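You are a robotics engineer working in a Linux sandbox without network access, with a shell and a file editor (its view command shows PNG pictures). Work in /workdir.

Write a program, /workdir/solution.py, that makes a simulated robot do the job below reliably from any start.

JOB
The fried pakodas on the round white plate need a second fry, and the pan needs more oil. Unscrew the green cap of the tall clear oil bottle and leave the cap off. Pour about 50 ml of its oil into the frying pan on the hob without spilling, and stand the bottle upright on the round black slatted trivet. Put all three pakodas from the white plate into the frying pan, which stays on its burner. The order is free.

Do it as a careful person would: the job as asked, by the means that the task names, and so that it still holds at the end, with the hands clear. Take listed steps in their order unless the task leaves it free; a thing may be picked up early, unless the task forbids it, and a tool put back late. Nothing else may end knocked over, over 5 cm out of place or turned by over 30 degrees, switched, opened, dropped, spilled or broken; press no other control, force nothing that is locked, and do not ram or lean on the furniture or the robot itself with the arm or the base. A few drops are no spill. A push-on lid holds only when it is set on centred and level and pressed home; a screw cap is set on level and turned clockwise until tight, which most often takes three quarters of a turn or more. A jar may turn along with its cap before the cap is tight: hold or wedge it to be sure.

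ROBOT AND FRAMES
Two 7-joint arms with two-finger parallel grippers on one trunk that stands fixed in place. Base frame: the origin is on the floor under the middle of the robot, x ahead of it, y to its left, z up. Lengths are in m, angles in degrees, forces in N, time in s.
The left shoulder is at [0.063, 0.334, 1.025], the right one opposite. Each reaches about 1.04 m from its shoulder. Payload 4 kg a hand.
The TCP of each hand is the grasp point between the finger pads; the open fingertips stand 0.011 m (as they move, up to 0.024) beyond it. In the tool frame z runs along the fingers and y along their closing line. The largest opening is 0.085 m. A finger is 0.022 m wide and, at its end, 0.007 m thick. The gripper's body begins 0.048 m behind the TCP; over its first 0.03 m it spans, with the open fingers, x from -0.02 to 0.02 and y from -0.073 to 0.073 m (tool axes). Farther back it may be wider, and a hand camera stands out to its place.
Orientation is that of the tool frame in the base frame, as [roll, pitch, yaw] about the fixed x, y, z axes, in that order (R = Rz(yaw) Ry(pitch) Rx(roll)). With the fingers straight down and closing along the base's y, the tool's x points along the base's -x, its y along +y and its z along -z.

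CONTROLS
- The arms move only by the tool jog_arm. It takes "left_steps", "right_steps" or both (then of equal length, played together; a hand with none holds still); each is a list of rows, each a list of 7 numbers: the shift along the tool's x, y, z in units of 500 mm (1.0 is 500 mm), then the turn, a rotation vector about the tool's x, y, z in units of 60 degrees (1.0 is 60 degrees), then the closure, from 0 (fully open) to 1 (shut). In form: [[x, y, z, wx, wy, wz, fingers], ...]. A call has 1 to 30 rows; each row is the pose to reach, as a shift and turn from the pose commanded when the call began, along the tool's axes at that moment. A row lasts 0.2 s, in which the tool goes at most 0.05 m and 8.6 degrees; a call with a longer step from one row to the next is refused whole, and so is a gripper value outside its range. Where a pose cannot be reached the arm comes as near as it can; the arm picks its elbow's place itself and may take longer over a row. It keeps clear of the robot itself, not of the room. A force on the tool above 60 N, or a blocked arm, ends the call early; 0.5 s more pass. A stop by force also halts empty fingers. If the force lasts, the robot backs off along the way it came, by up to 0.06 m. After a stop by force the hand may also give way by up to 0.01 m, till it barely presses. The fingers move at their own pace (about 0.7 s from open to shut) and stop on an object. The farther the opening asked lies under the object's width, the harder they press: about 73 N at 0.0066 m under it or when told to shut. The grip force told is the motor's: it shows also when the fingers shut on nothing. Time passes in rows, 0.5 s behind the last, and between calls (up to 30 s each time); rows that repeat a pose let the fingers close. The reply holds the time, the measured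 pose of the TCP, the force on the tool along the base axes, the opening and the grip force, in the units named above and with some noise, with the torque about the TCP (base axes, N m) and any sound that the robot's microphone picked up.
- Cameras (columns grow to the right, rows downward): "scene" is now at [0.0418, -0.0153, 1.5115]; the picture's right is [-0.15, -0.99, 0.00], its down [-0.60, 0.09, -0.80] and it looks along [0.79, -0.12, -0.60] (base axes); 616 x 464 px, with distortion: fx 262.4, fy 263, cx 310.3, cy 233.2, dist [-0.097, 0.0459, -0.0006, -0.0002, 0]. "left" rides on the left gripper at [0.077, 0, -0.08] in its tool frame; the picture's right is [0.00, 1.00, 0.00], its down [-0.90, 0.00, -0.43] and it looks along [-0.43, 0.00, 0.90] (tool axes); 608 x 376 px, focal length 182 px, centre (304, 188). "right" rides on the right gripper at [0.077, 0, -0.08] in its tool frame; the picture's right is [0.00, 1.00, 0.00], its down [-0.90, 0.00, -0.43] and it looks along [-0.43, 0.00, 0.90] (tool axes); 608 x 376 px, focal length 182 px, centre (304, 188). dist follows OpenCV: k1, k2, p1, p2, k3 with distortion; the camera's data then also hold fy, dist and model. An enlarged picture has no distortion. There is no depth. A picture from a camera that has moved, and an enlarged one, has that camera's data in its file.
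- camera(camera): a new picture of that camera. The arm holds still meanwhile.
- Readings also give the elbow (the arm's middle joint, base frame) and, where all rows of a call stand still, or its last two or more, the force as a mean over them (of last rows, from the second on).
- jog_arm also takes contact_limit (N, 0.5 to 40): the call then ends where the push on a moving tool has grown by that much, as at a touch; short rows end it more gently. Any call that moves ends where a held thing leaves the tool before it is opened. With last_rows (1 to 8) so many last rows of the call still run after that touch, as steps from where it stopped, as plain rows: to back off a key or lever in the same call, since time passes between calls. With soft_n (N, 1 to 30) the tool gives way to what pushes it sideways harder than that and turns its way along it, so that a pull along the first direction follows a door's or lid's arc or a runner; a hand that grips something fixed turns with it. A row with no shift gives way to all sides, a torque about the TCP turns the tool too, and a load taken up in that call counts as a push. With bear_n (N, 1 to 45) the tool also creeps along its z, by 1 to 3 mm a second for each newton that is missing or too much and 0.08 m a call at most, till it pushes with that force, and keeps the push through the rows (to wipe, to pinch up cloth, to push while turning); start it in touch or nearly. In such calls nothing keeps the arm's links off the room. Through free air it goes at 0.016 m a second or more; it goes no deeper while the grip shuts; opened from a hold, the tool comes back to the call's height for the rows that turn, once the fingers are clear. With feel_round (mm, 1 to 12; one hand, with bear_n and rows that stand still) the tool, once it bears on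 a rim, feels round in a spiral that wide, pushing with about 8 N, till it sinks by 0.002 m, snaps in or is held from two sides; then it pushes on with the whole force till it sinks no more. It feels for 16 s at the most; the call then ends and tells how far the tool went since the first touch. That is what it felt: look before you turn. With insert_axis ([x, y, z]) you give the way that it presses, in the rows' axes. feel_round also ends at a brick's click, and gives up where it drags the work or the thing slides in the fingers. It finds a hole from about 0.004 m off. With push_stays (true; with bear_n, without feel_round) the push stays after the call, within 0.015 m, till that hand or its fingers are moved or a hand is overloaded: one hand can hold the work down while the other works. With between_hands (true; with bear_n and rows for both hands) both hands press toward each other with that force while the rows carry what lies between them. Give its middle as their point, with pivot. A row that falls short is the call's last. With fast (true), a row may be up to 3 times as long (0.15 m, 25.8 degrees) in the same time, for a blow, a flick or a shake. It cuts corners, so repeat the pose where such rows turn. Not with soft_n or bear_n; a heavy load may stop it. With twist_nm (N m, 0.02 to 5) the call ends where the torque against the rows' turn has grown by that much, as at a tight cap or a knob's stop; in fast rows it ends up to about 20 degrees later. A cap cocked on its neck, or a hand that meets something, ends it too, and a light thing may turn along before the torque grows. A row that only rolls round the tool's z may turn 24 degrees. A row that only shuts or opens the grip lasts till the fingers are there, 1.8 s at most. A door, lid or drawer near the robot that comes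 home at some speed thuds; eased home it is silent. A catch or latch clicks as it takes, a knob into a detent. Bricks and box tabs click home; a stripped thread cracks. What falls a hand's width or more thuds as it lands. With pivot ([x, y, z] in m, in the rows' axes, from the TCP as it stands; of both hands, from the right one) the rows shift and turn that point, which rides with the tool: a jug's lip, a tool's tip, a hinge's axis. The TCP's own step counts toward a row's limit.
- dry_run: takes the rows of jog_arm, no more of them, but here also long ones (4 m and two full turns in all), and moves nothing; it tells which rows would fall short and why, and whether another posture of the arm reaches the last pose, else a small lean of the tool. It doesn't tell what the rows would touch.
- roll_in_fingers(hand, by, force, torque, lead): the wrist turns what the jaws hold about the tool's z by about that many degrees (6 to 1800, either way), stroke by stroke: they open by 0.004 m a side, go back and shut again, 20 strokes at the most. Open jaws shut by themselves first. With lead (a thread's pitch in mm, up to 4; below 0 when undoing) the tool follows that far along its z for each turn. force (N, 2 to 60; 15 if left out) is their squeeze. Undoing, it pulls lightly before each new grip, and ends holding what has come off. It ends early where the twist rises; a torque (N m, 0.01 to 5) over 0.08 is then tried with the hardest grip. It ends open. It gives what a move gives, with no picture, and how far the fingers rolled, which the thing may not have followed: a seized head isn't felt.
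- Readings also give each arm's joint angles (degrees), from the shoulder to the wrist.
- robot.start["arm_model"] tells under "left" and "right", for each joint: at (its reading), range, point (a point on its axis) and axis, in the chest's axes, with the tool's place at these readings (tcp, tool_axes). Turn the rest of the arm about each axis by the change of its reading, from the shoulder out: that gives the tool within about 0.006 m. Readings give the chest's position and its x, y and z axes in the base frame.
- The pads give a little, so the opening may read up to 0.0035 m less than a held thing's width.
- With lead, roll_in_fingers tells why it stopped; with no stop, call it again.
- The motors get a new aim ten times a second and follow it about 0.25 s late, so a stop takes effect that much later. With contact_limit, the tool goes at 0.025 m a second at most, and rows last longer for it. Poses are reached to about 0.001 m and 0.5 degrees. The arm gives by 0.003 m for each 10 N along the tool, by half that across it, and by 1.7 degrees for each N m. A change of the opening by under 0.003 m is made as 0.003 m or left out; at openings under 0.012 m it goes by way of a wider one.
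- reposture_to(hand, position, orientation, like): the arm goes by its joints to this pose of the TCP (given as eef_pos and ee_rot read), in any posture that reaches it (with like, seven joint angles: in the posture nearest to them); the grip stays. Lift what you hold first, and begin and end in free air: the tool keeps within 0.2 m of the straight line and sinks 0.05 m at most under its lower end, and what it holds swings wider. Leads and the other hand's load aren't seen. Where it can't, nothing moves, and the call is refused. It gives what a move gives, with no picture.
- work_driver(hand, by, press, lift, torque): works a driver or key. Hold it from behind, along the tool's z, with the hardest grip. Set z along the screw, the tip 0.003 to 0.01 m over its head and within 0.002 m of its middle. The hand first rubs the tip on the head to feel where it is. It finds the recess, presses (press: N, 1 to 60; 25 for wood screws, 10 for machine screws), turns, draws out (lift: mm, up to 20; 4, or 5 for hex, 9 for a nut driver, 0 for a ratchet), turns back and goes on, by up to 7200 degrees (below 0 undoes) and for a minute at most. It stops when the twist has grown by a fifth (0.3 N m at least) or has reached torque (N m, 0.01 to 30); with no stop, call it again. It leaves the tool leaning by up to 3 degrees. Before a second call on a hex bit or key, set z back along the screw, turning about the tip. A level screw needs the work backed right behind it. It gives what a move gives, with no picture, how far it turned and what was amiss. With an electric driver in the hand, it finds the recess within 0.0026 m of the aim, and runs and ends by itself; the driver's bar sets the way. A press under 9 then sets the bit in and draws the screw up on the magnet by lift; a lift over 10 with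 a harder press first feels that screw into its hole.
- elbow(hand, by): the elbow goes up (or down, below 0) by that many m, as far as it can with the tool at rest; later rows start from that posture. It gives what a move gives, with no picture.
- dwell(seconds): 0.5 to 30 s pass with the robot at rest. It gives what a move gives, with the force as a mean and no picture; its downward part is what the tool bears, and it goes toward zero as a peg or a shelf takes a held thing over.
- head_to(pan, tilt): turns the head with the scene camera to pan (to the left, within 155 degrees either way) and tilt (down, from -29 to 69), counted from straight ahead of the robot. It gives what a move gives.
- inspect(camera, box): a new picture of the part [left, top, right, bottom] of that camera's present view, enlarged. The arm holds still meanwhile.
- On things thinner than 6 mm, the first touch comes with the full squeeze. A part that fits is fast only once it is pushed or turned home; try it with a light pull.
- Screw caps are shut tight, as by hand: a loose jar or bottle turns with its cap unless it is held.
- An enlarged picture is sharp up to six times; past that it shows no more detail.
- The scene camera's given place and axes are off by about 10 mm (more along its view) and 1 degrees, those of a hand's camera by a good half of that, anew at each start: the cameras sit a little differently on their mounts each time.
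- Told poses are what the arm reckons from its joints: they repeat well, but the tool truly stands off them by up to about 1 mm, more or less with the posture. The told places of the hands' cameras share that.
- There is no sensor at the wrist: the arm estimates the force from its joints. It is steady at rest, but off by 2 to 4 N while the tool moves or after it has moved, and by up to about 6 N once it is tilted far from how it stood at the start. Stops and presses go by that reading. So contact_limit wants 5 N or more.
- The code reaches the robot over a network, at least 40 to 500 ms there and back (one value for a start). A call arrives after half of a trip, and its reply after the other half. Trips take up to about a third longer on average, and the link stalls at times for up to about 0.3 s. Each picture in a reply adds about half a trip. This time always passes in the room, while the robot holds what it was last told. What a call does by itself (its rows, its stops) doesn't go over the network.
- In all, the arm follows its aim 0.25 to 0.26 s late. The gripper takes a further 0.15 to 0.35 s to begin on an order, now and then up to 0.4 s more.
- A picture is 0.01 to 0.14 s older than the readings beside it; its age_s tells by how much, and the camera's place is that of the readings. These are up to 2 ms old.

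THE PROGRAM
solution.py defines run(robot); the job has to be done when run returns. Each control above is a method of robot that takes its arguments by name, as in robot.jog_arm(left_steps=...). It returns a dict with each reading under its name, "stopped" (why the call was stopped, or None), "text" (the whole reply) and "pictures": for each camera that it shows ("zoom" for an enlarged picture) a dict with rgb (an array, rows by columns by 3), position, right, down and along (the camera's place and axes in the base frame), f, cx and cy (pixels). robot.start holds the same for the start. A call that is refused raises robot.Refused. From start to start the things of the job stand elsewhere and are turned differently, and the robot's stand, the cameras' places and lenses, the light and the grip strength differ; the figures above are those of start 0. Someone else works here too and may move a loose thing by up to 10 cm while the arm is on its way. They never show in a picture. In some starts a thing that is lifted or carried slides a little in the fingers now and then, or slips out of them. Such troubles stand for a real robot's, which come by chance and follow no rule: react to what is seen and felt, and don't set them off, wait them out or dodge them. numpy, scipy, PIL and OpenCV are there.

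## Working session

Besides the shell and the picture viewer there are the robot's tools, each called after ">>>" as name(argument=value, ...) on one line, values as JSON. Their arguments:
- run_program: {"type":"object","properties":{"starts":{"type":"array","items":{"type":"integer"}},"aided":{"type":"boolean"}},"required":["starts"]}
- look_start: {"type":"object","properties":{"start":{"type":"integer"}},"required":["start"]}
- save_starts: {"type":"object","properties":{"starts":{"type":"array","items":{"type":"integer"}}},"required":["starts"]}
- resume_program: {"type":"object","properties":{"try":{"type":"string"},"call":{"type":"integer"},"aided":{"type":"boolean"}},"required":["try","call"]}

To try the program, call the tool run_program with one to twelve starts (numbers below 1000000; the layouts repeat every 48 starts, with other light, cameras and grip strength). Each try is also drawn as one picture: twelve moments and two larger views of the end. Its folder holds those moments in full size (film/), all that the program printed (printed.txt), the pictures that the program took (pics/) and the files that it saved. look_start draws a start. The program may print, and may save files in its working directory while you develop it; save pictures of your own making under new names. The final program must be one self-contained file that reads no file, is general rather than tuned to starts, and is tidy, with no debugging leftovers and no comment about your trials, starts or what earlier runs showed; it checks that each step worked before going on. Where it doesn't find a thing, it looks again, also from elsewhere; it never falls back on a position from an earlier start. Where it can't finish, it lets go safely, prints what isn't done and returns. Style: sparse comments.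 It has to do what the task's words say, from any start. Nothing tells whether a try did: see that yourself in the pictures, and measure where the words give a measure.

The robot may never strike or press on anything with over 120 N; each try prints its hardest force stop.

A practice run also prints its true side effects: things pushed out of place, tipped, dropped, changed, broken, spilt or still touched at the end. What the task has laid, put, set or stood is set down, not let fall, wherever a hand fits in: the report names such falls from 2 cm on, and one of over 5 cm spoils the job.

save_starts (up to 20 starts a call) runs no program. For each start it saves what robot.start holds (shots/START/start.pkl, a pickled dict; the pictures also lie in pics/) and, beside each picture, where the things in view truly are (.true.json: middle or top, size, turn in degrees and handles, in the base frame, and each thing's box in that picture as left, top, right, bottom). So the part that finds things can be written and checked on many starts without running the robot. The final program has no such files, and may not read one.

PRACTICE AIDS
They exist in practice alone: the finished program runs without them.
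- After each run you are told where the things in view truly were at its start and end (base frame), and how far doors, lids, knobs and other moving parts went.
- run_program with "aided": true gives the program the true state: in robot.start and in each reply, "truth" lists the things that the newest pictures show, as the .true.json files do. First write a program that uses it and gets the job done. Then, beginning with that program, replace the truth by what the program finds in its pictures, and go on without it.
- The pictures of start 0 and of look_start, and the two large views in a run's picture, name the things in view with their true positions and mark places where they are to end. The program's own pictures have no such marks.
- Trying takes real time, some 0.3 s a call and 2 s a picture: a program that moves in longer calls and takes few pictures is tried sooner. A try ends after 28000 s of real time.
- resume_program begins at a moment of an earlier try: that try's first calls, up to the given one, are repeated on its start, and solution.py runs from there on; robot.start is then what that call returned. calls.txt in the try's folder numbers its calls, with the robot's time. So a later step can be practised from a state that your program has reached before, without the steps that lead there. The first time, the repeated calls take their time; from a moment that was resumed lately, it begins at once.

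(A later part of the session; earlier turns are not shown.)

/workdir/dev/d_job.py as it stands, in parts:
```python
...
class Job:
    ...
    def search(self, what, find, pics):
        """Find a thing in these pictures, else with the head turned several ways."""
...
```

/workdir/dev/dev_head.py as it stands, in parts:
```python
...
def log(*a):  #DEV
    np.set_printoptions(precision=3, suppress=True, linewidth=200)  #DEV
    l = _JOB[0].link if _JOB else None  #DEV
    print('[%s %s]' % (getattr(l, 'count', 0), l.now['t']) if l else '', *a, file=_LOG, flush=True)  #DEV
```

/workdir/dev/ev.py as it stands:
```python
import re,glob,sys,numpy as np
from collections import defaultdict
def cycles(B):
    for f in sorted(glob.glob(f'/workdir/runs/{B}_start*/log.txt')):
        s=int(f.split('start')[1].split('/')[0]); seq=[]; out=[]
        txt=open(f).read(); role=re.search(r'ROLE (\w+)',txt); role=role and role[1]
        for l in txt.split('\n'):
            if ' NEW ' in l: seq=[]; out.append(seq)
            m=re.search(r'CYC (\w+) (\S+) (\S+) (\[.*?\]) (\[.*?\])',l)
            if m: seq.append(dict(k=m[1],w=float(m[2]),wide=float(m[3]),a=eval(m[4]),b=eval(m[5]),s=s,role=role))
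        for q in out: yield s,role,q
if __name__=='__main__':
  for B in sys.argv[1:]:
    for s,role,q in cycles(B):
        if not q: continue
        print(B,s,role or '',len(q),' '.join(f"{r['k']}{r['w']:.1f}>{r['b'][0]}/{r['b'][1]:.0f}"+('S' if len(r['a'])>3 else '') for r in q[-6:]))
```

```bash
cd /workdir/runs; for d in 030_start*; do echo == $d; grep -E "PINCH|lost|over pan|release" $d/log.txt | sed -E 's/\[[0-9]+ [0-9.]+\] +//' | sed -E 's/\[.*\]//' | tr '\n' ';' | cut -c1-520; echo; done; cd ../dev; python3 ev.py 028 | cut -c1-200 | head -40
```

```text
== 030_start1
PINCH 0.0213 0.0265 20.2;over pan 0.0265 20.4 ;release  0.0265 20.0;PINCH 0.0213 0.0265 22.9;over pan 0.0265 22.8 ;release  0.0265 21.9;PINCH 0.0213 0.0265 20.9;over pan 0.0265 20.8 ;release  0.0265 21.5;

== 030_start103
PINCH 0.0213 0.0248 19.0;over pan 0.0248 19.1 ;release  0.0248 19.6;PINCH 0.0213 0.0244 20.6;over pan 0.0244 21.1 ;release  0.0244 21.0;PINCH 0.0213 0.0212 0.0;lost 0.0212 0.0;PINCH 0.0213 0.0221 2.9;lost 0.0221 2.9;PINCH 0.0163 0.0196 21.1;over pan 0.0196 20.9 ;release  0.0196 21.6;

== 030_start15
PINCH 0.0213 0.0204 0.2;lost 0.0204 0.2;PINCH 0.0213 0.024 12.2;over pan 0.024 11.7 ;release  0.024 12.6;PINCH 0.0213 0.0216 1.3;lost 0.0216 1.3;PINCH 0.0213 0.0216 0.6;lost 0.0216 0.6;PINCH 0.0188 0.0208 11.8;over pan 0.0208 8.6 ;release  0.0208 8.1;PINCH 0.0213 0.0244 19.0;over pan 0.0244 19.4 ;release  0.0244 18.9;

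== 030_start18
PINCH 0.0213 0.026 25.1;over pan 0.026 24.9 ;release  0.026 25.3;PINCH 0.0213 0.0249 21.9;over pan 0.0249 22.3 ;release  0.0249 22.4;PINCH 0.0213 0.0253 20.2;over pan 0.0253 19.4 ;release  0.0253 20.0;

== 030_start21
PINCH 0.0213 0.0248 24.1;over pan 0.0248 24.6 ;release  0.0248 25.3;PINCH 0.0213 0.0248 26.1;over pan 0.0248 25.9 ;release  0.0248 25.5;PINCH 0.0213 0.0245 25.2;over pan 0.0245 25.0 ;release  0.0245 24.4;

== 030_start3
PINCH 0.0213 0.026 24.7;over pan 0.026 25.1 ;release  0.026 24.8;PINCH 0.0213 0.0248 20.0;over pan 0.0248 19.6 ;release  0.0248 20.2;PINCH 0.0213 0.0252 22.2;over pan 0.0252 21.9 ;release  0.0252 21.2;

== 030_start33
PINCH 0.0213 0.0251 24.9;over pan 0.0251 24.6 ;release  0.0251 25.0;PINCH 0.0213 0.0243 20.9;over pan 0.0243 21.0 ;release  0.0243 20.5;PINCH 0.0213 0.0251 21.7;over pan 0.0251 21.5 ;release  0.0251 22.0;

== 030_start36
PINCH 0.0213 0.026 25.5;over pan 0.026 26.3 ;release  0.026 25.7;PINCH 0.0213 0.0249 23.6;over pan 0.0249 23.2 ;release  0.0249 23.0;PINCH 0.0213 0.0249 20.4;over pan 0.0243 19.7 ;release  0.0243 20.2;

== 030_start5
PINCH 0.0213 0.0252 21.8;over pan 0.0252 21.8 ;release  0.0252 21.2;PINCH 0.0213 0.0256 24.7;over pan 0.0256 24.9 ;release  0.0256 25.1;PINCH 0.0213 0.0252 22.5;over pan 0.0252 22.6 ;release  0.0252 22.7;

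== 030_start6
PINCH 0.0213 0.026 21.3;over pan 0.026 20.5 ;release  0.026 20.3;PINCH 0.0213 0.0255 20.9;over pan 0.0255 20.5 ;release  0.0255 20.6;PINCH 0.0213 0.0252 19.5;over pan 0.0252 18.6 ;release  0.0252 19.7;

== 030_start63
PINCH 0.0213 0.0236 12.1;over pan 0.0232 12.2 ;release  0.0232 11.8;PINCH 0.0213 0.024 17.4;over pan 0.024 16.9 ;release  0.024 16.9;PINCH 0.0213 0.0244 1.5;lost 0.0244 1.5;PINCH 0.0213 0.0212 0.1;lost 0.0212 0.1;PINCH 0.0188 0.0192 0.1;lost 0.0192 0.1;PINCH 0.0163 0.0244 1.1;lost 0.0244 1.1;PINCH 0.0163 0.0168 11.7;over pan 0.0168 12.1 ;release  0.0168 11.5;

== 030_start69
PINCH 0.0213 0.0256 23.6;over pan 0.0256 23.2 ;release  0.0256 23.1;PINCH 0.0213 0.0248 25.7;over pan 0.0248 26.0 ;release  0.0248 25.7;PINCH 0.0213 0.0252 22.5;over pan 0.0252 22.7 ;release  0.0252 22.5;

028 100  13 A19.0>23.5/28 A18.6>23.1/28 A18.2>22.4/30 A17.8>22.4/30 A17.4>21.6/32 A17.0>21.1/34
028 100  13 A19.0>23.1/28 A18.6>23.1/28 A18.2>22.0/30 A17.8>22.4/29 A17.4>21.6/33 A17.0>21.6/30
028 102  12 A19.4>24.1/26 A19.0>24.1/26 A18.6>23.7/26 A18.2>23.1/28 A17.8>23.1/28 A17.4>17.5/0
028 102  13 A19.0>23.7/21 A18.6>23.7/27 A18.2>23.1/27 A17.8>23.1/28 A17.4>23.1/28 A17.0>22.4/30
028 102  11 A19.8>24.4/25 A19.4>24.1/26 A19.0>23.7/26 A18.6>23.7/27 A18.2>23.1/28 A17.8>17.9/0
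028 103  7 A21.4>24.8/22 A21.0>23.9/17 A20.6>23.9/25 A20.2>23.9/22 A19.8>23.7/30 A19.4>22.8/20
028 103  8 A21.0>23.9/16 A20.6>23.7/16 A20.2>23.2/24 A19.8>23.2/21 A19.4>23.2/25 A19.0>22.3/21
028 103  8 A21.0>23.9/20 A20.6>23.7/16 A20.2>23.2/22 A19.8>22.8/20 A19.4>22.8/24 A19.0>22.1/21
028 111  13 A19.0>24.4/25 A18.6>23.6/27 A18.2>23.6/26 A17.8>23.2/28 A17.4>22.8/29 A17.0>22.3/25
028 111  11 A19.8>24.4/24 A19.4>24.4/24 A19.0>24.0/24 A18.6>24.0/25 A18.2>23.6/24 A17.8>18.0/0
028 111  11 A19.8>24.4/19 A19.4>24.0/23 A19.0>24.0/25 A18.6>24.0/25 A18.2>23.2/25 A17.8>18.0/0
028 15  10 A20.2>23.6/16 A19.8>23.2/21 A19.4>22.8/26 A19.0>22.4/22 A18.6>22.4/26 A18.2>21.2/19
028 15  5 A21.8>24.0/12 A21.4>23.6/14 A21.0>23.6/15 A20.6>23.6/21 A20.2>22.8/17
028 15  8 A21.0>24.0/16 A20.6>23.6/21 A20.2>23.6/20 A19.8>23.2/28 A19.4>22.8/21 A19.0>22.0/23
028 21  4 A21.8>25.5/24 A21.4>24.5/25 A21.0>24.5/23 A20.6>23.1/18
028 21  13 A19.0>22.4/29 A18.6>22.1/26 A18.2>22.1/26 A17.8>21.8/32 A17.4>21.8/37 A17.0>21.1/37
028 21  7 A21.4>24.5/15 A21.0>23.5/14 A20.6>23.5/16 A20.2>23.1/22 A19.8>23.1/26 A19.4>22.1/15
028 3  13 A19.0>24.4/30 A18.6>24.0/32 A18.2>24.0/32 A17.8>23.6/35 A17.4>22.8/32 A17.0>22.8/36
028 3  13 A19.0>23.2/23 A18.6>23.2/24 A18.2>22.4/26 A17.8>22.0/28 A17.4>22.0/25 A17.0>21.6/29
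028 3  13 A19.0>23.6/24 A18.6>23.2/29 A18.2>23.2/29 A17.8>22.8/31 A17.4>22.8/31 A17.0>22.4/31
028 33  13 A19.0>23.5/29 A18.6>23.5/29 A18.2>22.7/32 A17.8>22.4/33 A17.4>21.9/34 A17.0>21.6/34
028 33  12 A19.4>22.7/25 A19.0>22.7/22 A18.6>22.4/26 A18.2>21.9/27 A17.8>21.6/27 A17.4>21.3/28
028 33  11 A19.8>23.5/27 A19.4>23.2/27 A19.0>22.7/28 A18.6>22.7/28 A18.2>22.4/28 A17.8>18.1/0
028 5  13 A19.0>23.2/25 A18.6>22.8/28 A18.2>22.3/29 A17.8>22.1/29 A17.4>21.6/30 A17.0>21.1/27
028 5  13 A19.0>23.6/30 A18.6>23.2/34 A18.2>22.8/34 A17.8>22.1/35 A17.4>22.3/35 A17.0>22.1/36
028 5  13 A19.0>23.2/28 A18.6>22.8/29 A18.2>22.8/30 A17.8>22.1/27 A17.4>21.6/30 A17.0>21.6/31
028 55  13 A19.0>24.9/26 A18.6>24.4/29 A18.2>24.1/30 A17.8>23.5/31 A17.4>23.5/31 A17.0>23.2/32
028 55  11 A19.8>24.4/24 A19.4>24.4/25 A19.0>24.4/25 A18.6>24.1/25 A18.2>23.2/25 A17.8>17.9/0
028 55  10 A20.2>24.4/18 A19.8>24.4/19 A19.4>24.1/24 A19.0>24.1/25 A18.6>24.1/25 A18.2>18.5/0
028 63  2 A21.8>24.8/23 A21.4>22.0/0
028 63  8 A21.0>24.0/16 A20.6>23.6/20 A20.2>23.2/18 A19.8>22.8/24 A19.4>22.4/23 A19.0>22.0/18
028 63  6 A21.8>24.8/23 A21.4>24.0/15 A21.0>24.0/17 A20.6>23.2/18 A20.2>23.2/20 A19.8>22.8/18
028 69  13 A19.0>23.6/28 A18.6>23.2/28 A18.2>22.4/31 A17.8>22.4/30 A17.4>22.0/29 A17.0>22.0/32
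028 69  12 A19.4>24.0/28 A19.0>23.6/30 A18.6>23.6/31 A18.2>22.4/33 A17.8>22.0/30 A17.4>17.6/0
028 69  1 A21.8>23.2/9
```

```bash
cd /workdir/dev; cat e17.py; ls ../runs | cut -c1-3 | uniq -c | tr '\n' ' '; head -c 1500 ../runs/030_start15/calls.txt
```

```text
def run(robot):
    import traceback
    job = Job(robot); _JOB.append(job)
    rng = np.random.default_rng(list(__import__('os').urandom(4)))
    arm = job.left
    floor = PLATE_FLOOR
    b = job.link.truth['sunflower oil bottle'][0]['centre']
    spots = [(0.449, -0.299), (0.415, -0.327), (0.549, -0.44), (0.647, -0.511), (0.416, -0.265), (0.435, -0.448), (0.525, -0.524), (0.346, -0.367), (0.456, -0.384), (0.355, -0.407), (0.564, -0.453), (0.507, -0.346)]
    n = int(np.argmin([apart(b, p + (0,)) for p in spots]))
    def near(lump):
        return min(job.link.truth['pakoda'], key=lambda t: apart(t['centre'], lump))
    def row(w):
        arm.asked = w
        t = job.link.now['t']
        job.link.call('jog_arm', left_steps=[[0.0] * 6 + [float(1 - w / OPEN)]])
        return [round(job.link.now['t'] - t, 1), round(arm.width * 1000, 1), arm.squeeze]
    lumps = [np.array(t['centre']) for t in job.link.truth['pakoda']]
    lumps.sort(key=lambda p: p[1])
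    try:
        for k, (lump, until) in enumerate(zip(lumps, (85, 160, 235))):
            R = tool_axes(-90, 90)
            if k == 0:
                arm.go(lump + 0.1 * UP, R)
            arm.asked = 0.04
            arm.move(at_height(arm.pos, lump[2] + 0.05))
            arm.move(lump + 0.05 * UP, R)
            gap = (0.0222, 0.0226, 0.0226)[k]
            tip = fingertip(gap)
            log('NEW', k, gap)
            ref = None; i = 0
            while job.link.now['t'] < until:
                if i % 2 == 0:
                    arm.look(); t = near(lump); lump = np.array(t['centre']); yaw = t['yaw']
                i += 1
                R = tool_axes(yaw + rng.uniform(-11, 11), 90)
                arm.asked = 0.038
                arm.move(at_height(lump, floor + 0.003 + tip) + rng.uniform(-0.001, 0.001) * R[:, 1], R, step=0.01, angle=8)
                wide = arm.width
                a = row(gap)
                job.link.call('dwell', seconds=0.5)
                log('CYC A', gap * 1000, round(wide * 1000, 1), a, [round(arm.width * 1000, 1), arm.squeeze], 38, [0], [0], 'dz 0')
                est = arm.width * 1000 + arm.squeeze / 5
                row(0.038)
                if ref is not None and est < ref - 2.5: break
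                ref = est if ref is None else 0.7 * ref + 0.3 * est
        arm.move(arm.pos + 0.05 * UP)
    except Exception:
        log(traceback.format_exc())
      1 002       1 005       1 006       1 007       1 008       1 009       1 010       1 011       1 012       4 013       1 014       1 015       1 016      12 017      12 018       8 019       9 020      12 021      11 022      12 023      12 024       8 025       8 026      10 027      12 028      10 029      12 030 1 1.4 s head_to
2 6.3 s reposture_to
3 6.8 s camera
4 11.3 s reposture_to
5 11.7 s camera
6 16.4 s reposture_to
7 16.7 s camera
8 21.4 s reposture_to
9 21.8 s camera
10 28.7 s reposture_to
11 29.0 s camera
12 33.8 s reposture_to
13 36.5 s reposture_to
14 36.8 s camera
15 41.2 s reposture_to
16 41.5 s camera
17 46.3 s reposture_to
18 46.6 s camera
19 51.4 s reposture_to
20 51.7 s camera
21 57.9 s reposture_to
22 58.2 s camera
23 62.4 s jog_arm
24 62.8 s camera
25 66.5 s jog_arm
26 67.0 s camera
27 72.6 s jog_arm
28 73.0 s camera
29 78.3 s jog_arm
30 78.6 s camera
31 81.6 s jog_arm
32 82.0 s camera
33 84.8 s jog_arm
34 85.9 s jog_arm
35 88.9 s jog_arm
36 91.1 s jog_arm
37 92.4 s jog_arm
38 94.9 s jog_arm
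39 97.9 s jog_arm
40 98.2 s camera
41 102.2 s jog_arm
42 102.5 s camera
43 108.1 s jog_arm
44 108.5 s camera
45 113.5 s jog_arm
46 113.8 s camera
47 116.8 s jog_arm
48 117.1 s camera
49 119.4 s jog_arm
50 120.4 s jog_arm
51 123.4 s jog_arm
52 125.2 s jog_arm
53 127.7 s jog_arm
54 132.3 s jog_arm
55 132.6 s camera
56 134.9 s jog_arm
57 137.5 s jog_arm
58 139.6 s jog_arm
59 141.6 s jog_arm
60 143.6 s jog_arm
61 144.0 s camera
62 144.5 s inspect
63 147.7 s jog_arm
64 148.1 s camera
65 151.8 s jog_arm
66 152.2 s camera
67 157.8 s jog_arm
68 158.2 s camera
69 163.4 s jog_arm
70 163.8 s camera
71 166.6 s jog_arm
72 166.9 s camera
73 169.4 s jog_arm
74 170.5 s jog_arm
75 172.6 s jog_arm
76 174.7 s jog_arm
77 176.0 s jog_arm
78 178.6 s jog_arm
79 181.7 s jog_arm
80 182.0 s camera
81 18
```

```bash
cd /workdir/runs; for s in 15 63 103 21; do echo == $s; grep -E "SEARCH|NEW" 029_start$s/log.txt | sed -E 's/^\[[0-9]+ [0-9.]+\] +//' | python3 -c "
import sys,re
for l in sys.stdin:
    if l.startswith('NEW'): print('NEW'); continue
    m=re.match(r'SEARCH (\S+) (\[.*\]) \| (\[.*\]) \| (\S+)',l)
    seq=eval(m[2]); print(' ',m[1],' '.join(f'{n}:{a[1]}/{a[2]}'+(f'>{b[0]}/{b[1]}' if b else '') for n,a,b in seq[-3:]),'|',m[3],m[4])
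"; done | cut -c1-120
```

```text
== 15
NEW
  0.2 65:29.6/0.1 66:28.4/0.1 67:28.0/1.1>28.0/1.5 | [28.0, 1.5] 16
  0.8 65:28.8/0.3 66:28.4/0.2 67:28.8/0.3>24.0/33.7 | [27.6, 0.1] 0
  0.2 69:26.8/0.0 70:25.2/0.9>25.2/0.3 71:23.6/15.5>24.8/2.9 | [24.4, 2.7] 15
NEW
  0.2 64:30.4/0.5 65:29.6/0.3 66:27.6/2.6>27.6/2.4 | [27.6, 2.6] 15
  0.2 66:28.4/0.1 67:28.0/1.0>28.0/0.7 68:27.6/2.6>27.6/2.2 | [27.6, 1.9] 15
  0.2 68:27.6/0.2 69:26.0/0.2 70:26.0/2.3>26.0/2.9 | [26.0, 2.8] 11
  0.8 68:26.4/0.0 69:26.0/0.9>26.0/0.8 70:28.4/0.2>25.6/2.7 | [25.6, 3.6] 12
  0.2 68:26.8/0.2 69:26.0/0.5 70:25.6/2.3>25.6/2.2 | [25.6, 2.5] 11
  0.2 68:27.6/0.1 69:26.4/0.1 70:25.2/7.4>25.2/7.4 | [25.2, 7.7] 12
  0.2 71:24.8/0.2 72:24.0/0.4 73:22.8/9.1>22.8/8.7 | [22.8, 8.3] 10
NEW
  0.8 64:30.0/0.2 65:29.2/0.8>29.2/1.1 66:28.8/2.8>28.8/2.4 | [28.8, 2.5] 13
  0.8 64:29.6/0.1 65:29.6/0.4 66:29.2/1.6>29.2/1.7 | [29.2, 1.6] 12
  0.8 64:30.0/0.4 65:29.2/0.8>29.2/1.6 | [29.2, 1.3] 12
  0.2 65:30.4/1.3>30.4/0.6 66:29.2/0.6 67:28.0/7.6>28.0/8.1 | [28.0, 7.7] 12
  0.8 65:29.2/1.0>29.2/0.1 66:28.4/4.4>28.4/5.0 | [28.4, 4.8] 12
  0.8 64:30.0/0.0 65:29.2/0.8>29.2/1.2 66:28.8/2.5>28.8/2.5 | [28.8, 2.9] 12
  0.2 64:30.4/0.1 65:29.6/0.5 66:29.2/0.9>29.2/1.4 | [29.2, 1.1] 12
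== 63
NEW
  0.2 64:30.4/0.5 65:30.0/0.3 66:29.2/1.5>29.2/0.8 | [29.2, 1.2] 13
  0.2 64:30.8/0.1 65:30.0/0.3 66:29.2/1.4>29.2/1.7 | [29.2, 1.5] 13
  0.2 65:30.0/0.8>30.0/0.7 66:29.2/0.5 67:28.8/3.1>28.8/3.3 | [28.8, 3.7] 11
  0.8 65:29.2/0.8>29.6/0.1 66:29.2/1.2>29.2/2.0 | [29.2, 1.6] 12
  0.2 65:29.6/0.3 66:29.2/0.7 67:28.8/3.5>28.8/3.6 | [28.8, 3.3] 12
  0.8 65:29.2/1.2>29.2/0.6 66:28.0/7.8>28.0/8.2 | [28.0, 8.0] 11
  0.8 64:30.0/0.2 65:29.2/0.7 66:28.8/2.2>28.8/2.1 | [28.8, 2.4] 11
  0.8 64:30.4/0.3 65:29.2/0.6 66:28.8/2.8>28.8/2.6 | [28.8, 2.4] 12
NEW
  0.8 66:28.8/0.1 67:28.0/1.2>28.0/0.5 68:27.6/2.8>27.6/3.1 | [27.6, 3.1] 16
  0.2 66:29.2/0.1 67:28.0/0.4 68:28.0/1.6>28.0/1.1 | [28.0, 1.5] 16
  0.8 66:28.4/0.1 67:28.0/0.6 68:27.2/3.4>27.2/3.7 | [27.2, 4.2] 12
  0.8 72:22.8/0.1 73:22.4/1.2>22.4/1.0 74:21.2/13.1>21.2/13.7 | [21.2, 13.4] 12
NEW
  0.2 65:29.6/0.1 66:28.8/0.9>28.8/0.3 67:26.8/9.6>27.2/4.1 | [27.6, 1.8] 15
  0.8 68:26.8/0.2 69:25.6/0.6 70:23.6/7.7>23.6/7.7 | [23.6, 7.9] 15
  0.2 70:24.8/0.0 71:24.8/0.1 72:24.4/1.7>24.4/1.8 | [24.4, 2.3] 11
== 103
NEW
  0.8 65:29.2/0.3 66:28.3/0.8>28.3/0.0 67:26.9/10.2>26.9/9.4 | [26.9, 10.0] 16
  0.8 65:28.8/0.4 66:28.1/0.1 67:27.1/7.1>27.1/7.7 | [27.1, 7.0] 16
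  0.2 65:29.2/0.2 66:29.2/0.0 67:27.6/3.5>27.6/3.3 | [27.6, 3.5] 12
  0.2 66:28.8/0.1 67:28.3/0.1 68:26.0/19.4>27.6/8.9 | [27.6, 1.1] 0
  0.2 66:28.8/0.9>28.8/0.8 67:27.1/9.6>27.1/9.0 | [27.1, 10.0] 12
  0.8 65:27.1/2.6>28.1/4.0 | [29.7, 0.1] -3
  0.2 66:28.3/0.6 67:28.1/0.9>28.1/0.7 68:27.6/2.4>27.6/2.2 | [27.6, 2.2] 14
NEW
  0.2 68:27.1/0.2 69:26.0/0.8>26.0/0.5 70:25.5/2.3>25.5/2.8 | [25.5, 2.1] 13
  0.2 68:27.1/0.3 69:26.5/0.2 70:26.0/1.7>26.0/1.2 | [26.0, 1.1] 13
  0.8 68:26.9/0.4 69:26.0/0.6 70:25.5/2.6>25.5/2.4 | [25.5, 2.9] 13
  0.8 68:26.5/0.5 69:26.0/0.8>26.0/1.6 | [26.0, 0.7] 14
  0.2 68:26.9/0.5 69:26.0/1.0>26.0/0.9 70:26.0/2.3>26.0/1.7 | [26.0, 2.1] 11
  0.2 68:27.1/0.1 69:26.5/0.1 70:26.0/1.3>26.0/1.5 | [26.0, 1.4] 11
NEW
  0.8 65:28.8/0.1 66:28.8/0.0 67:27.6/1.4>27.6/1.9 | [27.6, 1.2] 15
  0.2 66:28.3/0.4 67:28.1/0.7 68:27.6/2.9>27.6/2.9 | [27.6, 3.3] 15
  0.8 66:28.1/0.5 67:27.6/2.0>27.6/1.8 | [27.6, 1.6] 12
  0.2 66:28.8/0.0 67:28.1/0.4 68:27.6/2.8>27.6/2.3 | [27.6, 1.9] 13
  0.2 66:29.2/0.1 67:28.1/0.2 68:28.1/2.1>28.1/1.7 | [28.1, 1.4] 13
  0.2 66:28.3/0.2 67:27.1/4.8>27.1/3.9 | [27.1, 4.4] 12
  0.8 65:28.8/0.4 66:28.8/0.2 67:27.6/1.7>27.6/2.3 | [27.6, 1.5] 11
== 21
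NEW
  0.8 64:29.6/0.3 65:29.6/0.0 66:28.9/2.0>28.9/2.1 | [28.9, 1.4] 13
  0.8 64:29.6/0.5 65:29.6/0.0 66:29.2/1.7>29.2/0.9 | [29.2, 1.0] 14
  0.8 64:29.9/0.6 65:29.2/0.3 66:28.9/2.4>28.9/2.4 | [28.9, 2.4] 11
  0.2 64:30.3/0.0 65:29.6/0.5 66:29.2/1.4>29.2/1.6 | [29.2, 1.1] 13
  0.8 64:29.9/0.1 65:29.2/0.6 66:29.2/1.6>29.2/1.4 | [29.2, 0.9] 12
  0.8 64:29.9/0.0 65:29.2/1.2>29.2/0.9 66:28.9/3.0>28.9/3.0 | [28.9, 2.6] 12
  0.2 64:30.3/0.0 65:29.6/0.2 66:29.2/1.7>29.2/1.6 | [29.2, 2.1] 12
  0.8 64:29.6/0.5 65:29.2/0.8>29.2/1.3 66:28.9/3.0>28.9/2.9 | [28.9, 3.1] 12
NEW
  0.8 65:29.6/0.1 66:28.6/0.2 67:26.9/11.5>26.9/10.9 | [26.9, 11.2] 15
  0.2 66:28.9/0.1 67:27.9/0.5 68:27.2/6.7>27.2/6.6 | [27.2, 6.4] 17
  0.8 66:28.6/0.0 67:27.2/5.8>27.2/6.3 | [27.2, 6.0] 11
  0.2 65:29.6/0.1 66:28.6/0.1 67:27.5/2.2>27.5/3.0 | [27.5, 2.6] 11
  0.2 65:29.2/0.1 66:28.9/0.2 67:27.9/1.1>27.9/1.2 | [27.9, 1.0] 8
  0.8 72:22.8/0.1 73:22.1/0.1 74:21.1/0.0 | [21.1, 0.1] -3
NEW
  0.8 66:27.9/0.9>27.9/0.6 67:27.9/0.1 68:26.5/11.4>26.5/11.0 | [26.5, 10.8] 16
  0.2 66:28.6/0.4 67:27.9/0.9>27.9/0.8 68:27.2/2.0>27.2/2.4 | [27.2, 3.0] 15
  0.8 66:27.9/0.8>27.9/0.3 67:27.5/2.0>27.5/2.1 | [27.5, 2.2] 13
  0.8 66:28.6/0.2 67:27.9/0.5 68:27.5/2.0>27.5/2.0 | [27.5, 1.5] 12
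  0.2 71:24.1/0.2 72:23.5/0.8>23.5/0.7 73:22.8/8.4>22.8/8.3 | [22.8, 8.1] 12
```

```bash
cd /workdir/runs; for s in 3 5 69 111; do echo == $s; grep -E "SEARCH|NEW" 029_start$s/log.txt | sed -E 's/^\[[0-9]+ [0-9.]+\] +//' | python3 -c "
import sys,re
for l in sys.stdin:
    if l.startswith('NEW'): print('NEW'); continue
    m=re.match(r'SEARCH (\S+) (\[.*\]) \| (\[.*\]) \| (\S+)',l)
    seq=eval(m[2]); print(' ',m[1],' '.join(f'{n}:{a[1]}/{a[2]}'+(f'>{b[0]}/{b[1]}' if b else '') for n,a,b in seq[-3:]),'|',m[3],m[4])
" | head -12; done | cut -c1-120
python3 - <<'E'
import re,glob,numpy as np
for f in sorted(glob.glob('/workdir/runs/029_start*/log.txt')):
    errs=[];ts=[]
    for l in open(f):
        m=re.search(r'SEARCH (\S+) (\[.*\]) \| (\[.*\]) \| (\S+)',l)
        if m:
            for i,(n,a,b) in enumerate(eval(m[2])):
                if a[2]<0.6 and i>0: errs.append(a[1]-(100-n)*0.85); ts.append(a[0])
    e=np.array(errs); print(f.split('/')[-2],len(e),'free-air err mean %.2f sd %.2f min %.1f max %.1f'%(e.mean(),e.std(),e.min(),e.max()),'t',np.percentile(ts,[10,50,90]))
E
```

```text
== 3
NEW
  0.2 66:28.4/0.1 67:28.4/0.6 68:27.6/2.6>27.6/2.5 | [27.6, 2.3] 15
  0.2 66:29.1/0.3 67:28.1/1.0>28.1/0.7 68:27.6/3.1>27.6/2.7 | [27.6, 3.2] 16
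  0.2 66:27.2/4.4>29.6/0.9 | [28.8, 0.1] -2
  0.2 66:28.4/0.4 67:28.4/0.3 68:27.6/2.7>27.6/2.0 | [27.6, 2.3] 11
  0.8 66:28.4/0.2 67:27.6/1.6>27.6/1.2 | [27.6, 1.3] 12
  0.2 66:28.4/0.3 67:28.1/1.0>28.1/0.9 68:27.6/2.7>27.6/1.9 | [27.6, 2.7] 12
  0.8 66:28.1/0.4 67:27.6/1.7>27.6/2.0 | [27.6, 1.7] 11
  0.2 66:28.4/0.3 67:28.1/0.8>28.1/0.6 68:27.6/2.9>27.6/2.7 | [27.6, 2.7] 11
NEW
  0.2 66:29.1/0.4 67:28.1/0.0 68:27.6/1.9>27.6/1.5 | [27.6, 1.9] 15
  0.2 67:28.4/0.0 68:27.6/0.5 69:27.2/1.9>27.2/1.8 | [27.2, 1.8] 17
== 5
NEW
  0.8 64:30.0/0.4 65:29.3/0.8>29.3/0.6 66:28.8/2.1>28.8/2.5 | [28.8, 2.4] 13
  0.8 64:30.4/0.1 65:30.0/1.7>30.0/1.2 | [29.5, 0.7] 10
  0.8 65:29.5/0.3 66:29.3/0.8>29.3/1.2 67:28.3/4.1>28.3/4.0 | [28.8, 4.0] 11
  0.2 68:26.8/0.4 69:26.8/0.1 70:25.2/1.5>25.2/1.3 | [25.2, 1.3] 11
  0.8 68:26.4/0.3 69:25.6/0.3 70:25.2/2.0>25.2/2.0 | [25.2, 2.2] 12
  0.2 71:24.8/0.0 72:23.6/0.1 73:22.8/1.8>22.8/0.8 | [22.8, 0.6] 12
NEW
  0.8 65:28.8/0.5 66:28.1/0.0 67:27.6/2.2>27.6/1.9 | [27.6, 1.8] 16
  0.2 68:27.6/0.2 69:26.4/0.1 70:24.4/4.3>24.4/3.9 | [24.4, 3.8] 17
  0.2 68:26.8/0.0 69:25.2/0.8>25.2/1.1 70:24.8/2.6>24.8/1.7 | [24.8, 2.5] 11
  0.8 68:26.4/0.3 69:35.2/0.0>26.0/0.0 70:24.0/9.0>24.0/9.5 | [24.0, 8.7] 12
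== 69
NEW
  0.2 64:30.0/0.1 65:29.2/0.0 66:29.2/1.6>29.2/2.3 | [29.2, 1.6] 13
  0.2 64:30.8/0.0 65:29.6/0.3 66:29.2/1.1>29.2/1.3 | [29.2, 1.2] 13
  0.8 64:30.0/0.4 65:29.2/0.9>29.2/0.6 66:28.8/2.4>28.8/2.3 | [28.8, 2.0] 12
  0.2 64:30.4/0.1 65:29.6/0.0 66:29.2/1.4>29.2/1.2 | [29.2, 1.6] 13
  0.8 64:30.0/0.6 65:29.2/1.0>29.2/0.9 66:29.2/2.0>29.2/1.8 | [29.2, 2.3] 12
  0.2 64:30.4/0.0 65:29.6/0.3 66:29.2/2.3>29.2/2.1 | [29.2, 2.1] 13
  0.2 64:30.4/0.1 65:29.6/0.3 66:29.2/1.4>29.2/1.2 | [29.2, 1.4] 10
  0.8 64:30.0/0.8>30.0/0.2 65:29.2/1.2>29.2/0.4 66:28.8/3.2>28.8/2.6 | [28.8, 3.1] 11
  0.2 65:29.6/0.1 66:29.2/0.9>29.2/0.9 67:28.8/3.3>28.8/3.3 | [28.8, 2.9] 11
NEW
  0.8 65:29.2/0.1 66:28.8/0.2 67:27.6/2.3>27.6/2.6 | [27.6, 2.1] 16
== 111
NEW
  0.2 64:30.4/0.0 65:29.5/0.6 66:29.3/1.6>29.3/1.2 | [29.3, 1.8] 14
  0.8 64:29.5/0.0 65:29.3/1.0>29.3/1.1 66:28.8/2.3>28.8/2.7 | [28.8, 2.1] 13
  0.2 64:30.4/0.2 65:29.5/0.1 66:29.3/1.8>29.3/1.3 | [29.3, 1.6] 12
  0.8 64:29.5/0.1 65:29.3/0.9>29.3/1.1 66:28.8/2.5>28.8/3.1 | [28.8, 3.3] 12
  0.2 65:29.5/0.2 66:29.3/0.9>29.3/0.7 67:28.8/2.6>28.8/2.4 | [28.8, 2.7] 11
  0.2 65:29.5/0.2 66:29.3/0.6 67:28.8/1.7>28.8/2.2 | [28.8, 3.1] 12
  0.2 65:29.5/0.2 66:29.3/1.6>29.3/1.4 | [29.3, 1.9] 13
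  0.8 64:29.5/0.1 65:29.3/0.5 66:29.3/1.3>29.3/1.6 | [29.3, 1.2] 12
  0.2 65:29.5/0.2 66:29.3/1.5>29.3/0.7 67:28.8/2.8>28.8/3.8 | [28.8, 3.0] 13
NEW
  0.2 66:29.3/0.3 67:28.1/0.1 68:27.6/3.2>27.6/3.2 | [27.6, 2.2] 16
029_start102 23 free-air err mean -0.17 sd 0.43 min -1.1 max 0.5 t [1.54 1.9  2.32]
029_start103 27 free-air err mean -0.22 sd 0.39 min -1.1 max 0.3 t [1.5 1.8 2.2]
029_start111 22 free-air err mean -0.25 sd 0.28 min -0.8 max 0.4 t [1.41 1.65 1.9 ]
029_start15 27 free-air err mean 0.03 sd 0.67 min -0.6 max 2.9 t [1.6  1.9  2.66]
029_start21 33 free-air err mean -0.42 sd 0.39 min -1.1 max 0.6 t [1.5 1.8 2. ]
029_start3 20 free-air err mean -0.13 sd 0.30 min -0.6 max 0.4 t [1.7  1.75 1.9 ]
029_start33 23 free-air err mean -0.14 sd 0.45 min -0.9 max 0.7 t [1.5 1.7 1.9]
029_start5 32 free-air err mean 0.04 sd 1.64 min -1.1 max 8.9 t [1.5  1.7  2.19]
029_start63 25 free-air err mean -0.21 sd 0.38 min -1.0 max 0.6 t [1.5  1.7  2.32]
029_start69 25 free-air err mean -0.24 sd 0.28 min -0.9 max 0.3 t [1.5  1.6  1.86]
```

```bash
cd /workdir/dev; python3 - <<'E'
from ev import *
for s,role,q in cycles('027'):
    if not q: continue
    print(s,len(q),' '.join(f"{r['a'][0]}s:{r['a'][1]}/{r['a'][2]:.0f}>{r['b'][0]}/{r['b'][1]:.0f}" for r in (q[:3]+q[3:][-2:])))
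E
```

```text
10 14 2.1s:25.5/18>25.5/18 2.0s:25.2/18>25.2/19 1.4s:25.2/16>25.2/16 1.6s:24.8/14>24.8/15 1.5s:25.2/13>25.2/14
10 12 2.0s:26.3/22>26.3/23 2.1s:26.3/20>26.3/20 1.9s:26.3/20>26.3/20 2.1s:26.3/20>26.3/19 2.1s:26.3/20>26.3/20
10 13 2.0s:25.9/18>25.9/18 1.6s:25.9/16>25.9/16 1.9s:25.5/18>25.5/18 1.5s:25.9/14>25.9/14 1.5s:25.5/14>25.5/14
100 14 2.0s:25.5/21>25.5/21 1.8s:25.5/21>25.5/21 2.1s:25.5/22>25.5/21 1.8s:25.5/21>25.5/22 2.0s:25.5/21>25.5/21
100 12 1.6s:26.4/20>26.4/20 2.0s:26.0/21>26.0/21 2.2s:26.4/21>26.4/21 1.5s:26.0/20>26.0/20 2.1s:26.8/22>26.8/22
100 13 1.5s:26.0/19>26.0/19 2.0s:26.0/21>26.0/20 1.6s:26.0/17>26.0/17 1.4s:26.0/15>26.0/16 1.6s:26.0/16>26.0/16
101 14 2.3s:25.5/19>25.5/19 2.0s:25.5/18>25.5/19 1.3s:25.2/20>25.2/21 1.5s:25.2/20>25.2/21 2.1s:25.2/16>25.2/17
101 12 2.1s:26.3/19>26.3/20 1.4s:25.5/20>25.5/20 2.2s:25.9/21>25.9/21 2.0s:24.8/13>24.8/13 2.1s:25.5/18>25.5/17
101 13 2.2s:25.9/21>25.9/21 1.4s:25.9/20>25.9/20 2.0s:25.2/14>25.2/14 1.4s:25.5/12>25.5/12 1.4s:25.5/12>25.5/12
102 16 1.3s:26.4/19>26.4/19 1.3s:26.0/19>26.0/19 1.3s:26.0/20>26.0/20 1.3s:26.0/16>26.0/15 1.4s:25.6/20>25.6/20
102 13 1.3s:26.8/19>26.8/19 1.3s:26.0/18>26.0/19 1.5s:26.4/17>26.4/16 2.0s:26.4/15>26.4/15 1.5s:26.4/19>26.4/19
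102 14 1.5s:26.0/16>26.0/16 1.3s:26.4/14>26.4/15 1.3s:26.0/18>26.0/17 1.3s:26.0/14>26.0/14 1.3s:26.0/14>26.0/15
103 15 1.9s:24.8/19>24.8/18 1.9s:24.8/18>24.8/18 1.8s:24.8/18>24.8/19 1.6s:24.4/18>24.4/18 2.0s:24.8/15>24.8/15
103 14 2.0s:25.5/20>25.5/20 2.0s:25.5/18>25.5/18 1.9s:25.5/19>25.5/18 1.8s:25.5/18>25.5/19 2.0s:25.5/18>25.5/18
103 7 2.0s:25.3/20>25.3/15 2.0s:25.3/15>25.3/15 1.9s:25.3/15>25.3/14 1.4s:24.8/15>24.8/16 1.2s:24.4/25>22.3/0
15 14 2.2s:20.0/38>22.0/1 1.6s:22.0/0>21.6/0 1.7s:21.6/0>21.6/0 1.5s:22.0/0>22.0/0 1.5s:22.0/0>22.0/0
15 12 1.8s:23.6/43>22.8/0 1.5s:22.8/0>22.8/0 1.6s:22.8/0>22.8/0 1.4s:22.4/0>22.4/0 1.6s:22.4/1>22.4/0
15 11 2.1s:25.2/14>25.2/14 1.7s:25.2/17>25.2/18 2.3s:25.2/11>24.8/17 2.2s:25.2/15>25.2/16 2.1s:25.2/13>25.2/13
21 15 2.2s:24.8/14>24.8/14 1.4s:24.5/20>24.5/20 1.2s:24.5/19>24.5/20 1.2s:24.1/9>24.1/9 1.4s:22.8/51>22.4/0
21 14 2.1s:25.5/21>25.5/21 1.9s:25.8/22>25.8/22 1.9s:25.8/22>25.8/22 1.8s:25.8/22>25.8/22 1.3s:25.5/17>25.5/17
21 7 2.0s:25.5/21>25.5/21 2.0s:25.5/22>25.5/22 1.5s:25.5/18>25.5/18 2.4s:24.5/6>31.6/0 1.3s:22.4/0>22.4/0
3 16 1.4s:25.2/19>25.2/19 1.5s:25.6/16>25.6/17 1.3s:25.2/16>25.2/17 1.6s:25.6/16>25.6/16 1.3s:25.6/16>25.6/17
3 14 1.3s:26.8/23>26.8/23 1.5s:26.8/18>26.4/18 1.5s:26.0/21>26.0/21 1.5s:26.4/22>26.4/21 1.5s:26.4/18>26.4/17
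3 13 1.3s:26.4/17>26.4/16 1.5s:26.0/20>26.0/20 1.3s:26.0/17>26.0/17 1.5s:26.0/15>26.0/16 1.3s:26.0/17>26.0/17
63 15 2.2s:19.6/39>22.4/0 1.5s:22.4/0>22.4/0 1.3s:22.4/0>22.4/0 1.5s:22.0/0>22.0/0 1.4s:22.0/0>22.0/0
63 5 1.4s:24.8/23>25.2/12 1.7s:24.8/15>24.8/15 1.3s:24.8/28>24.4/10 1.3s:24.8/15>24.8/0 1.3s:23.2/0>23.2/0
63 6 1.5s:25.6/22>25.6/22 2.0s:25.2/16>25.2/16 2.1s:25.2/17>25.2/16 2.4s:24.8/12>24.8/12 2.1s:20.0/0>22.0/0
69 16 1.8s:26.0/23>26.0/23 2.1s:25.6/24>25.2/25 1.3s:25.6/17>25.6/18 1.7s:25.6/22>25.6/22 1.8s:25.6/22>25.6/22
69 9 1.2s:26.4/20>26.4/20 1.9s:26.4/21>26.4/21 1.8s:26.4/22>26.4/22 1.9s:26.0/24>26.0/24 1.2s:25.2/12>25.2/12
69 21 1.9s:26.0/20>26.0/20 1.8s:26.0/21>26.0/20 1.4s:26.0/17>26.0/17 1.9s:25.6/21>25.6/21 1.1s:26.0/17>26.0/16
```

```bash
cd /workdir/dev; cat e16.py; grep -n "ramp\|back" e14.py e15.py | head -20; for b in 024 025 026; do echo $b; ls -d ../runs/${b}_* | tr '\n' ' ' | sed 's/..\/runs\///g'; done
```

```text
def run(robot):
    import traceback
    job = Job(robot); _JOB.append(job)
    arm = job.left
    floor = PLATE_FLOOR
    def state():
        return 'z%.1f f%.1f w%.1f s%.1f' % ((arm.pos[2] - fingertip(arm.width) - floor) * 1000, arm.reading('wrist_force')[2], arm.width * 1000, arm.squeeze)
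    def near(lump):
        return min(job.link.truth['pakoda'], key=lambda t: apart(t['centre'], lump))
    def row(w):
        arm.asked = w
        job.link.call('jog_arm', left_steps=[[0.0] * 6 + [float(1 - w / OPEN)]])
    lumps = [np.array(t['centre']) for t in job.link.truth['pakoda']]
    lumps.sort(key=lambda p: p[1])
    try:
        for k, (lump, until, gap, kind) in enumerate(zip(lumps, (130, 210, 290), (0.0263, 0.0268, 0.0263), ('open', 'open', 'close'))):
            R = tool_axes(-90, 90)
            if k == 0:
                arm.go(lump + 0.1 * UP, R)
            arm.move(at_height(arm.pos, lump[2] + 0.06))
            arm.move(lump + 0.06 * UP, R)
            tip = fingertip(gap)
            log('NEW', k, kind, gap)
            misses = 0
            while job.link.now['t'] < until and misses < 2:
                arm.look(); t = near(lump); lump = np.array(t['centre'])
                R = tool_axes(t['yaw'], 90)
                arm.asked = 0.019 if kind == 'open' else 0.036
                arm.move(at_height(lump, floor + 0.031 + tip), R, step=0.01)
                out = ['%.1f' % (arm.width * 1000)]
                row(gap); out.append(state())
                if kind == 'open':
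                    ok = arm.feel_to(at_height(lump, floor + 0.016 + tip), R, step=0.003, limit=12)
                    ok = arm.feel_to(at_height(lump, floor + 0.003 + tip), R, step=0.001, limit=12); out.append(state())
                else:
                    for z in (18, 16, 14, 12, 10, 7, 3):
                        ok = arm.feel_to(at_height(lump, floor + z / 1000 + tip), R, step=0.002, limit=12); out.append(state())
                down = arm.pos
                arm.move(arm.pos + 0.006 * UP, step=0.006); out.append(state())
                misses = misses + 1 if arm.squeeze < 0.5 else 0
                arm.move(arm.pos - 0.004 * UP, step=0.006); out.append(state())
                log('WEDGE', ok, ' | '.join(out))
                row(0.036)
                arm.move(at_height(lump, floor + 0.034 + tip), R, step=0.012)
    except Exception:
        log(traceback.format_exc())
e14.py:10:        back, rows = {'K1': (1.4, 1), 'K2': (0.3, 1), 'K3': (3.3, 1), 'K5': (3.3, 2), 'K8': (2.3, 1)}[kind]
e14.py:11:        steps = [[0, 0, z, 0, 0, 0, c(w + back / 1000 * (i >= rows))] for i, z in enumerate(wig(4))]
e15.py:4:    import traceback
e15.py:60:        log(traceback.format_exc())
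024
024_start1 024_start10 024_start15 024_start18 024_start21 024_start24 024_start3 024_start33 024_start36 024_start43 024_start5 024_start6 025
025_start15 025_start18 025_start21 025_start24 025_start33 025_start36 025_start5 025_start6 026
026_start15 026_start18 026_start21 026_start24 026_start33 026_start36 026_start5 026_start6 
```

```bash
cd /workdir/dev; cat e14.py; sed -n 1,14p e13.py; for b in 021 022 023 024; do echo; echo $b; grep -h "ROLE" ../runs/${b}_*/log.txt | cut -d' ' -f3- | tr '\n' ' '; done; grep -h CYC ../runs/023_start21/log.txt | cut -c1-150 | head -30
```

```text
def order(arm, w, kind):
    c = lambda w: float(1 - w / OPEN)
    t = arm.link.now['t']
    wig = lambda n: [(-0.6 if i % 2 == 0 else 0.0) / 500 for i in range(n)]
    if kind == 'A':
        steps = [[0.0] * 6 + [c(w)]]
    else:
        back, rows = {'K1': (1.4, 1), 'K2': (0.3, 1), 'K3': (3.3, 1), 'K5': (3.3, 2), 'K8': (2.3, 1)}[kind]
        steps = [[0, 0, z, 0, 0, 0, c(w + back / 1000 * (i >= rows))] for i, z in enumerate(wig(4))]
    arm.asked = (1 - steps[-1][-1]) * OPEN
    r = arm.link.robot.jog_arm(**{arm.hand + '_steps': steps})
    arm.link.now = r
    return [round(r['t'] - t, 1), round(arm.width * 1000, 1), arm.squeeze] + ([r['stopped'][:60]] if r['stopped'] else [])

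def rest(arm):
    r = arm.link.call('dwell', seconds=0.5)
    return [round(arm.width * 1000, 1), arm.squeeze]

def run(robot):
    job = Job(robot); _JOB.append(job)
    rng = np.random.default_rng(list(__import__('os').urandom(4)))
    b = job.link.truth['sunflower oil bottle'][0]['centre']
    spots = [(0.449, -0.299), (0.415, -0.327), (0.549, -0.44), (0.647, -0.511), (0.416, -0.265), (0.435, -0.448), (0.525, -0.524), (0.346, -0.367), (0.456, -0.384), (0.355, -0.407), (0.564, -0.453), (0.507, -0.346)]
    kind = 'K1 K3 K5 K8 K2 K3 K1 K5 K8 K2 K3 K1'.split()[int(np.argmin([apart(b, p + (0,)) for p in spots]))]
    END = 270
    job.plate = job.search('plate', find_plate, job.left.calibrate(LEFT_POST, -35))
    arm = job.left
    done = []
    def pinch(width):
        done.append(arm.pos)
        home, R = arm.pos, arm.axes
        log('NEW', round(width * 1000, 1))
        misses = 0
        for i in range(22):
            if job.link.now['t'] > END: break
            w = round(0.0252 + float(rng.uniform(-0.0004, 0.0004)), 4)
            wide = arm.width
            a = order(arm, w, kind)
            b = rest(arm)
            c = order(arm, 0.036, 'A')
            log('CYC', kind, round(w * 1000, 1), round(wide * 1000, 1), a, b, round(arm.asked * 1000), c, c, 'dz %.1f' % ((arm.pos - home)[2] * 1000))
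            if np.linalg.norm(arm.pos - home) > 0.0006: arm.move(home, R)
            misses = misses + 1 if b[1] < 2 else 0
            if misses > 4 or (b[0] < 26.2 and b[1] < 2): break
        return False
    job.pinch = pinch
    for _ in range(5):
        if job.link.now['t'] > END - 35: break
        lumps = job.pakodas_on_plate()
        fresh = [p for p in lumps if all(apart(p, d) > 0.02 for d in done)]
        if not fresh: break
        job.pan = max(fresh, key=lambda p: p[0] - 0.3 * p[1])
        job.pick_pakoda(lumps)


def order(arm, w, kind):
    c = lambda w: float(1 - w / OPEN)
    w0 = arm.width
    arm.asked = w
    t = arm.link.now['t']
    opt = {}
    wig = lambda n: [(-0.6 if i % 2 == 0 else 0.0) / 500 for i in range(n)]
    steps = [[0.0] * 6 + [c(w)]] * 4
    if kind == 'A': steps = steps[:1]
    if kind == 'soft': opt = dict(soft_n=30)
    if kind == 'lim': opt = dict(contact_limit=30)
    if kind == 'bear': opt = dict(bear_n=2)

021

022
ROLE trace ROLE mix ROLE mix ROLE roll ROLE right ROLE roll ROLE mix ROLE roll ROLE cap ROLE mix ROLE mix 
023

024
[23 49.2] CYC K5 25.4 38.4 [2.4, 29.9, 0.3] [29.9, 0.4] 36 [1.2, 35.7, 0.0] [1.2, 35.7, 0.0] dz -0.1
[24 53.7] CYC K5 25.3 35.7 [2.1, 29.6, 0.2] [29.6, 0.1] 36 [1.3, 36.4, 0.0] [1.3, 36.4, 0.0] dz -0.1
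[25 58.5] CYC K5 25.0 36.4 [2.4, 28.6, 0.0] [28.6, 0.0] 36 [1.2, 36.4, 0.0] [1.2, 36.4, 0.0] dz -0.2
[26 62.8] CYC K5 24.9 36.4 [1.9, 28.6, 0.0] [28.6, 0.1] 36 [1.3, 36.4, 0.0] [1.3, 36.4, 0.0] dz -0.2
[27 67.7] CYC K5 25.4 36.4 [2.5, 28.6, 0.1] [28.6, 0.0] 36 [1.2, 36.4, 0.1] [1.2, 36.4, 0.1] dz -0.2
[43 101.0] CYC K5 25.0 41.1 [2.6, 28.9, 0.4] [28.9, 1.0] 36 [1.3, 36.4, 0.0] [1.3, 36.4, 0.0] dz 0.0
[44 105.2] CYC K5 24.9 36.4 [1.8, 28.9, 0.2] [28.9, 0.0] 36 [1.2, 36.0, 0.1] [1.2, 36.0, 0.1] dz 0.0
[45 110.1] CYC K5 25.5 36.0 [2.5, 28.9, 0.6] [28.9, 0.3] 36 [1.2, 35.7, 0.0] [1.2, 35.7, 0.0] dz 0.0
[46 114.7] CYC K5 25.1 35.7 [2.4, 28.9, 0.2] [28.9, 0.1] 36 [1.0, 36.0, 0.1] [1.0, 36.0, 0.1] dz 0.0
[47 119.4] CYC K5 25.2 36.0 [2.3, 29.2, 0.9] [28.9, 0.4] 36 [1.2, 36.0, 0.0] [1.2, 36.0, 0.0] dz 0.0
[63 152.2] CYC K5 25.1 39.1 [2.3, 28.6, 0.1] [28.6, 0.1] 36 [1.2, 36.4, 0.0] [1.2, 36.4, 0.0] dz 0.5
[65 158.0] CYC K5 25.5 36.4 [2.5, 29.2, 0.1] [29.2, 0.0] 36 [1.2, 36.4, 0.0] [1.2, 36.4, 0.0] dz -0.5
[67 163.5] CYC K5 24.9 36.4 [2.5, 28.9, 0.1] [28.9, 0.0] 36 [1.1, 35.7, 0.1] [1.1, 35.7, 0.1] dz -0.2
[69 168.9] CYC K5 25.0 35.7 [2.4, 28.9, 0.1] [28.9, 0.1] 36 [1.1, 35.7, 0.0] [1.1, 35.7, 0.0] dz 0.0
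[70 173.6] CYC K5 24.9 35.7 [2.3, 28.9, 0.0] [28.9, 0.0] 36 [1.2, 35.7, 0.1] [1.2, 35.7, 0.1] dz 0.1
```

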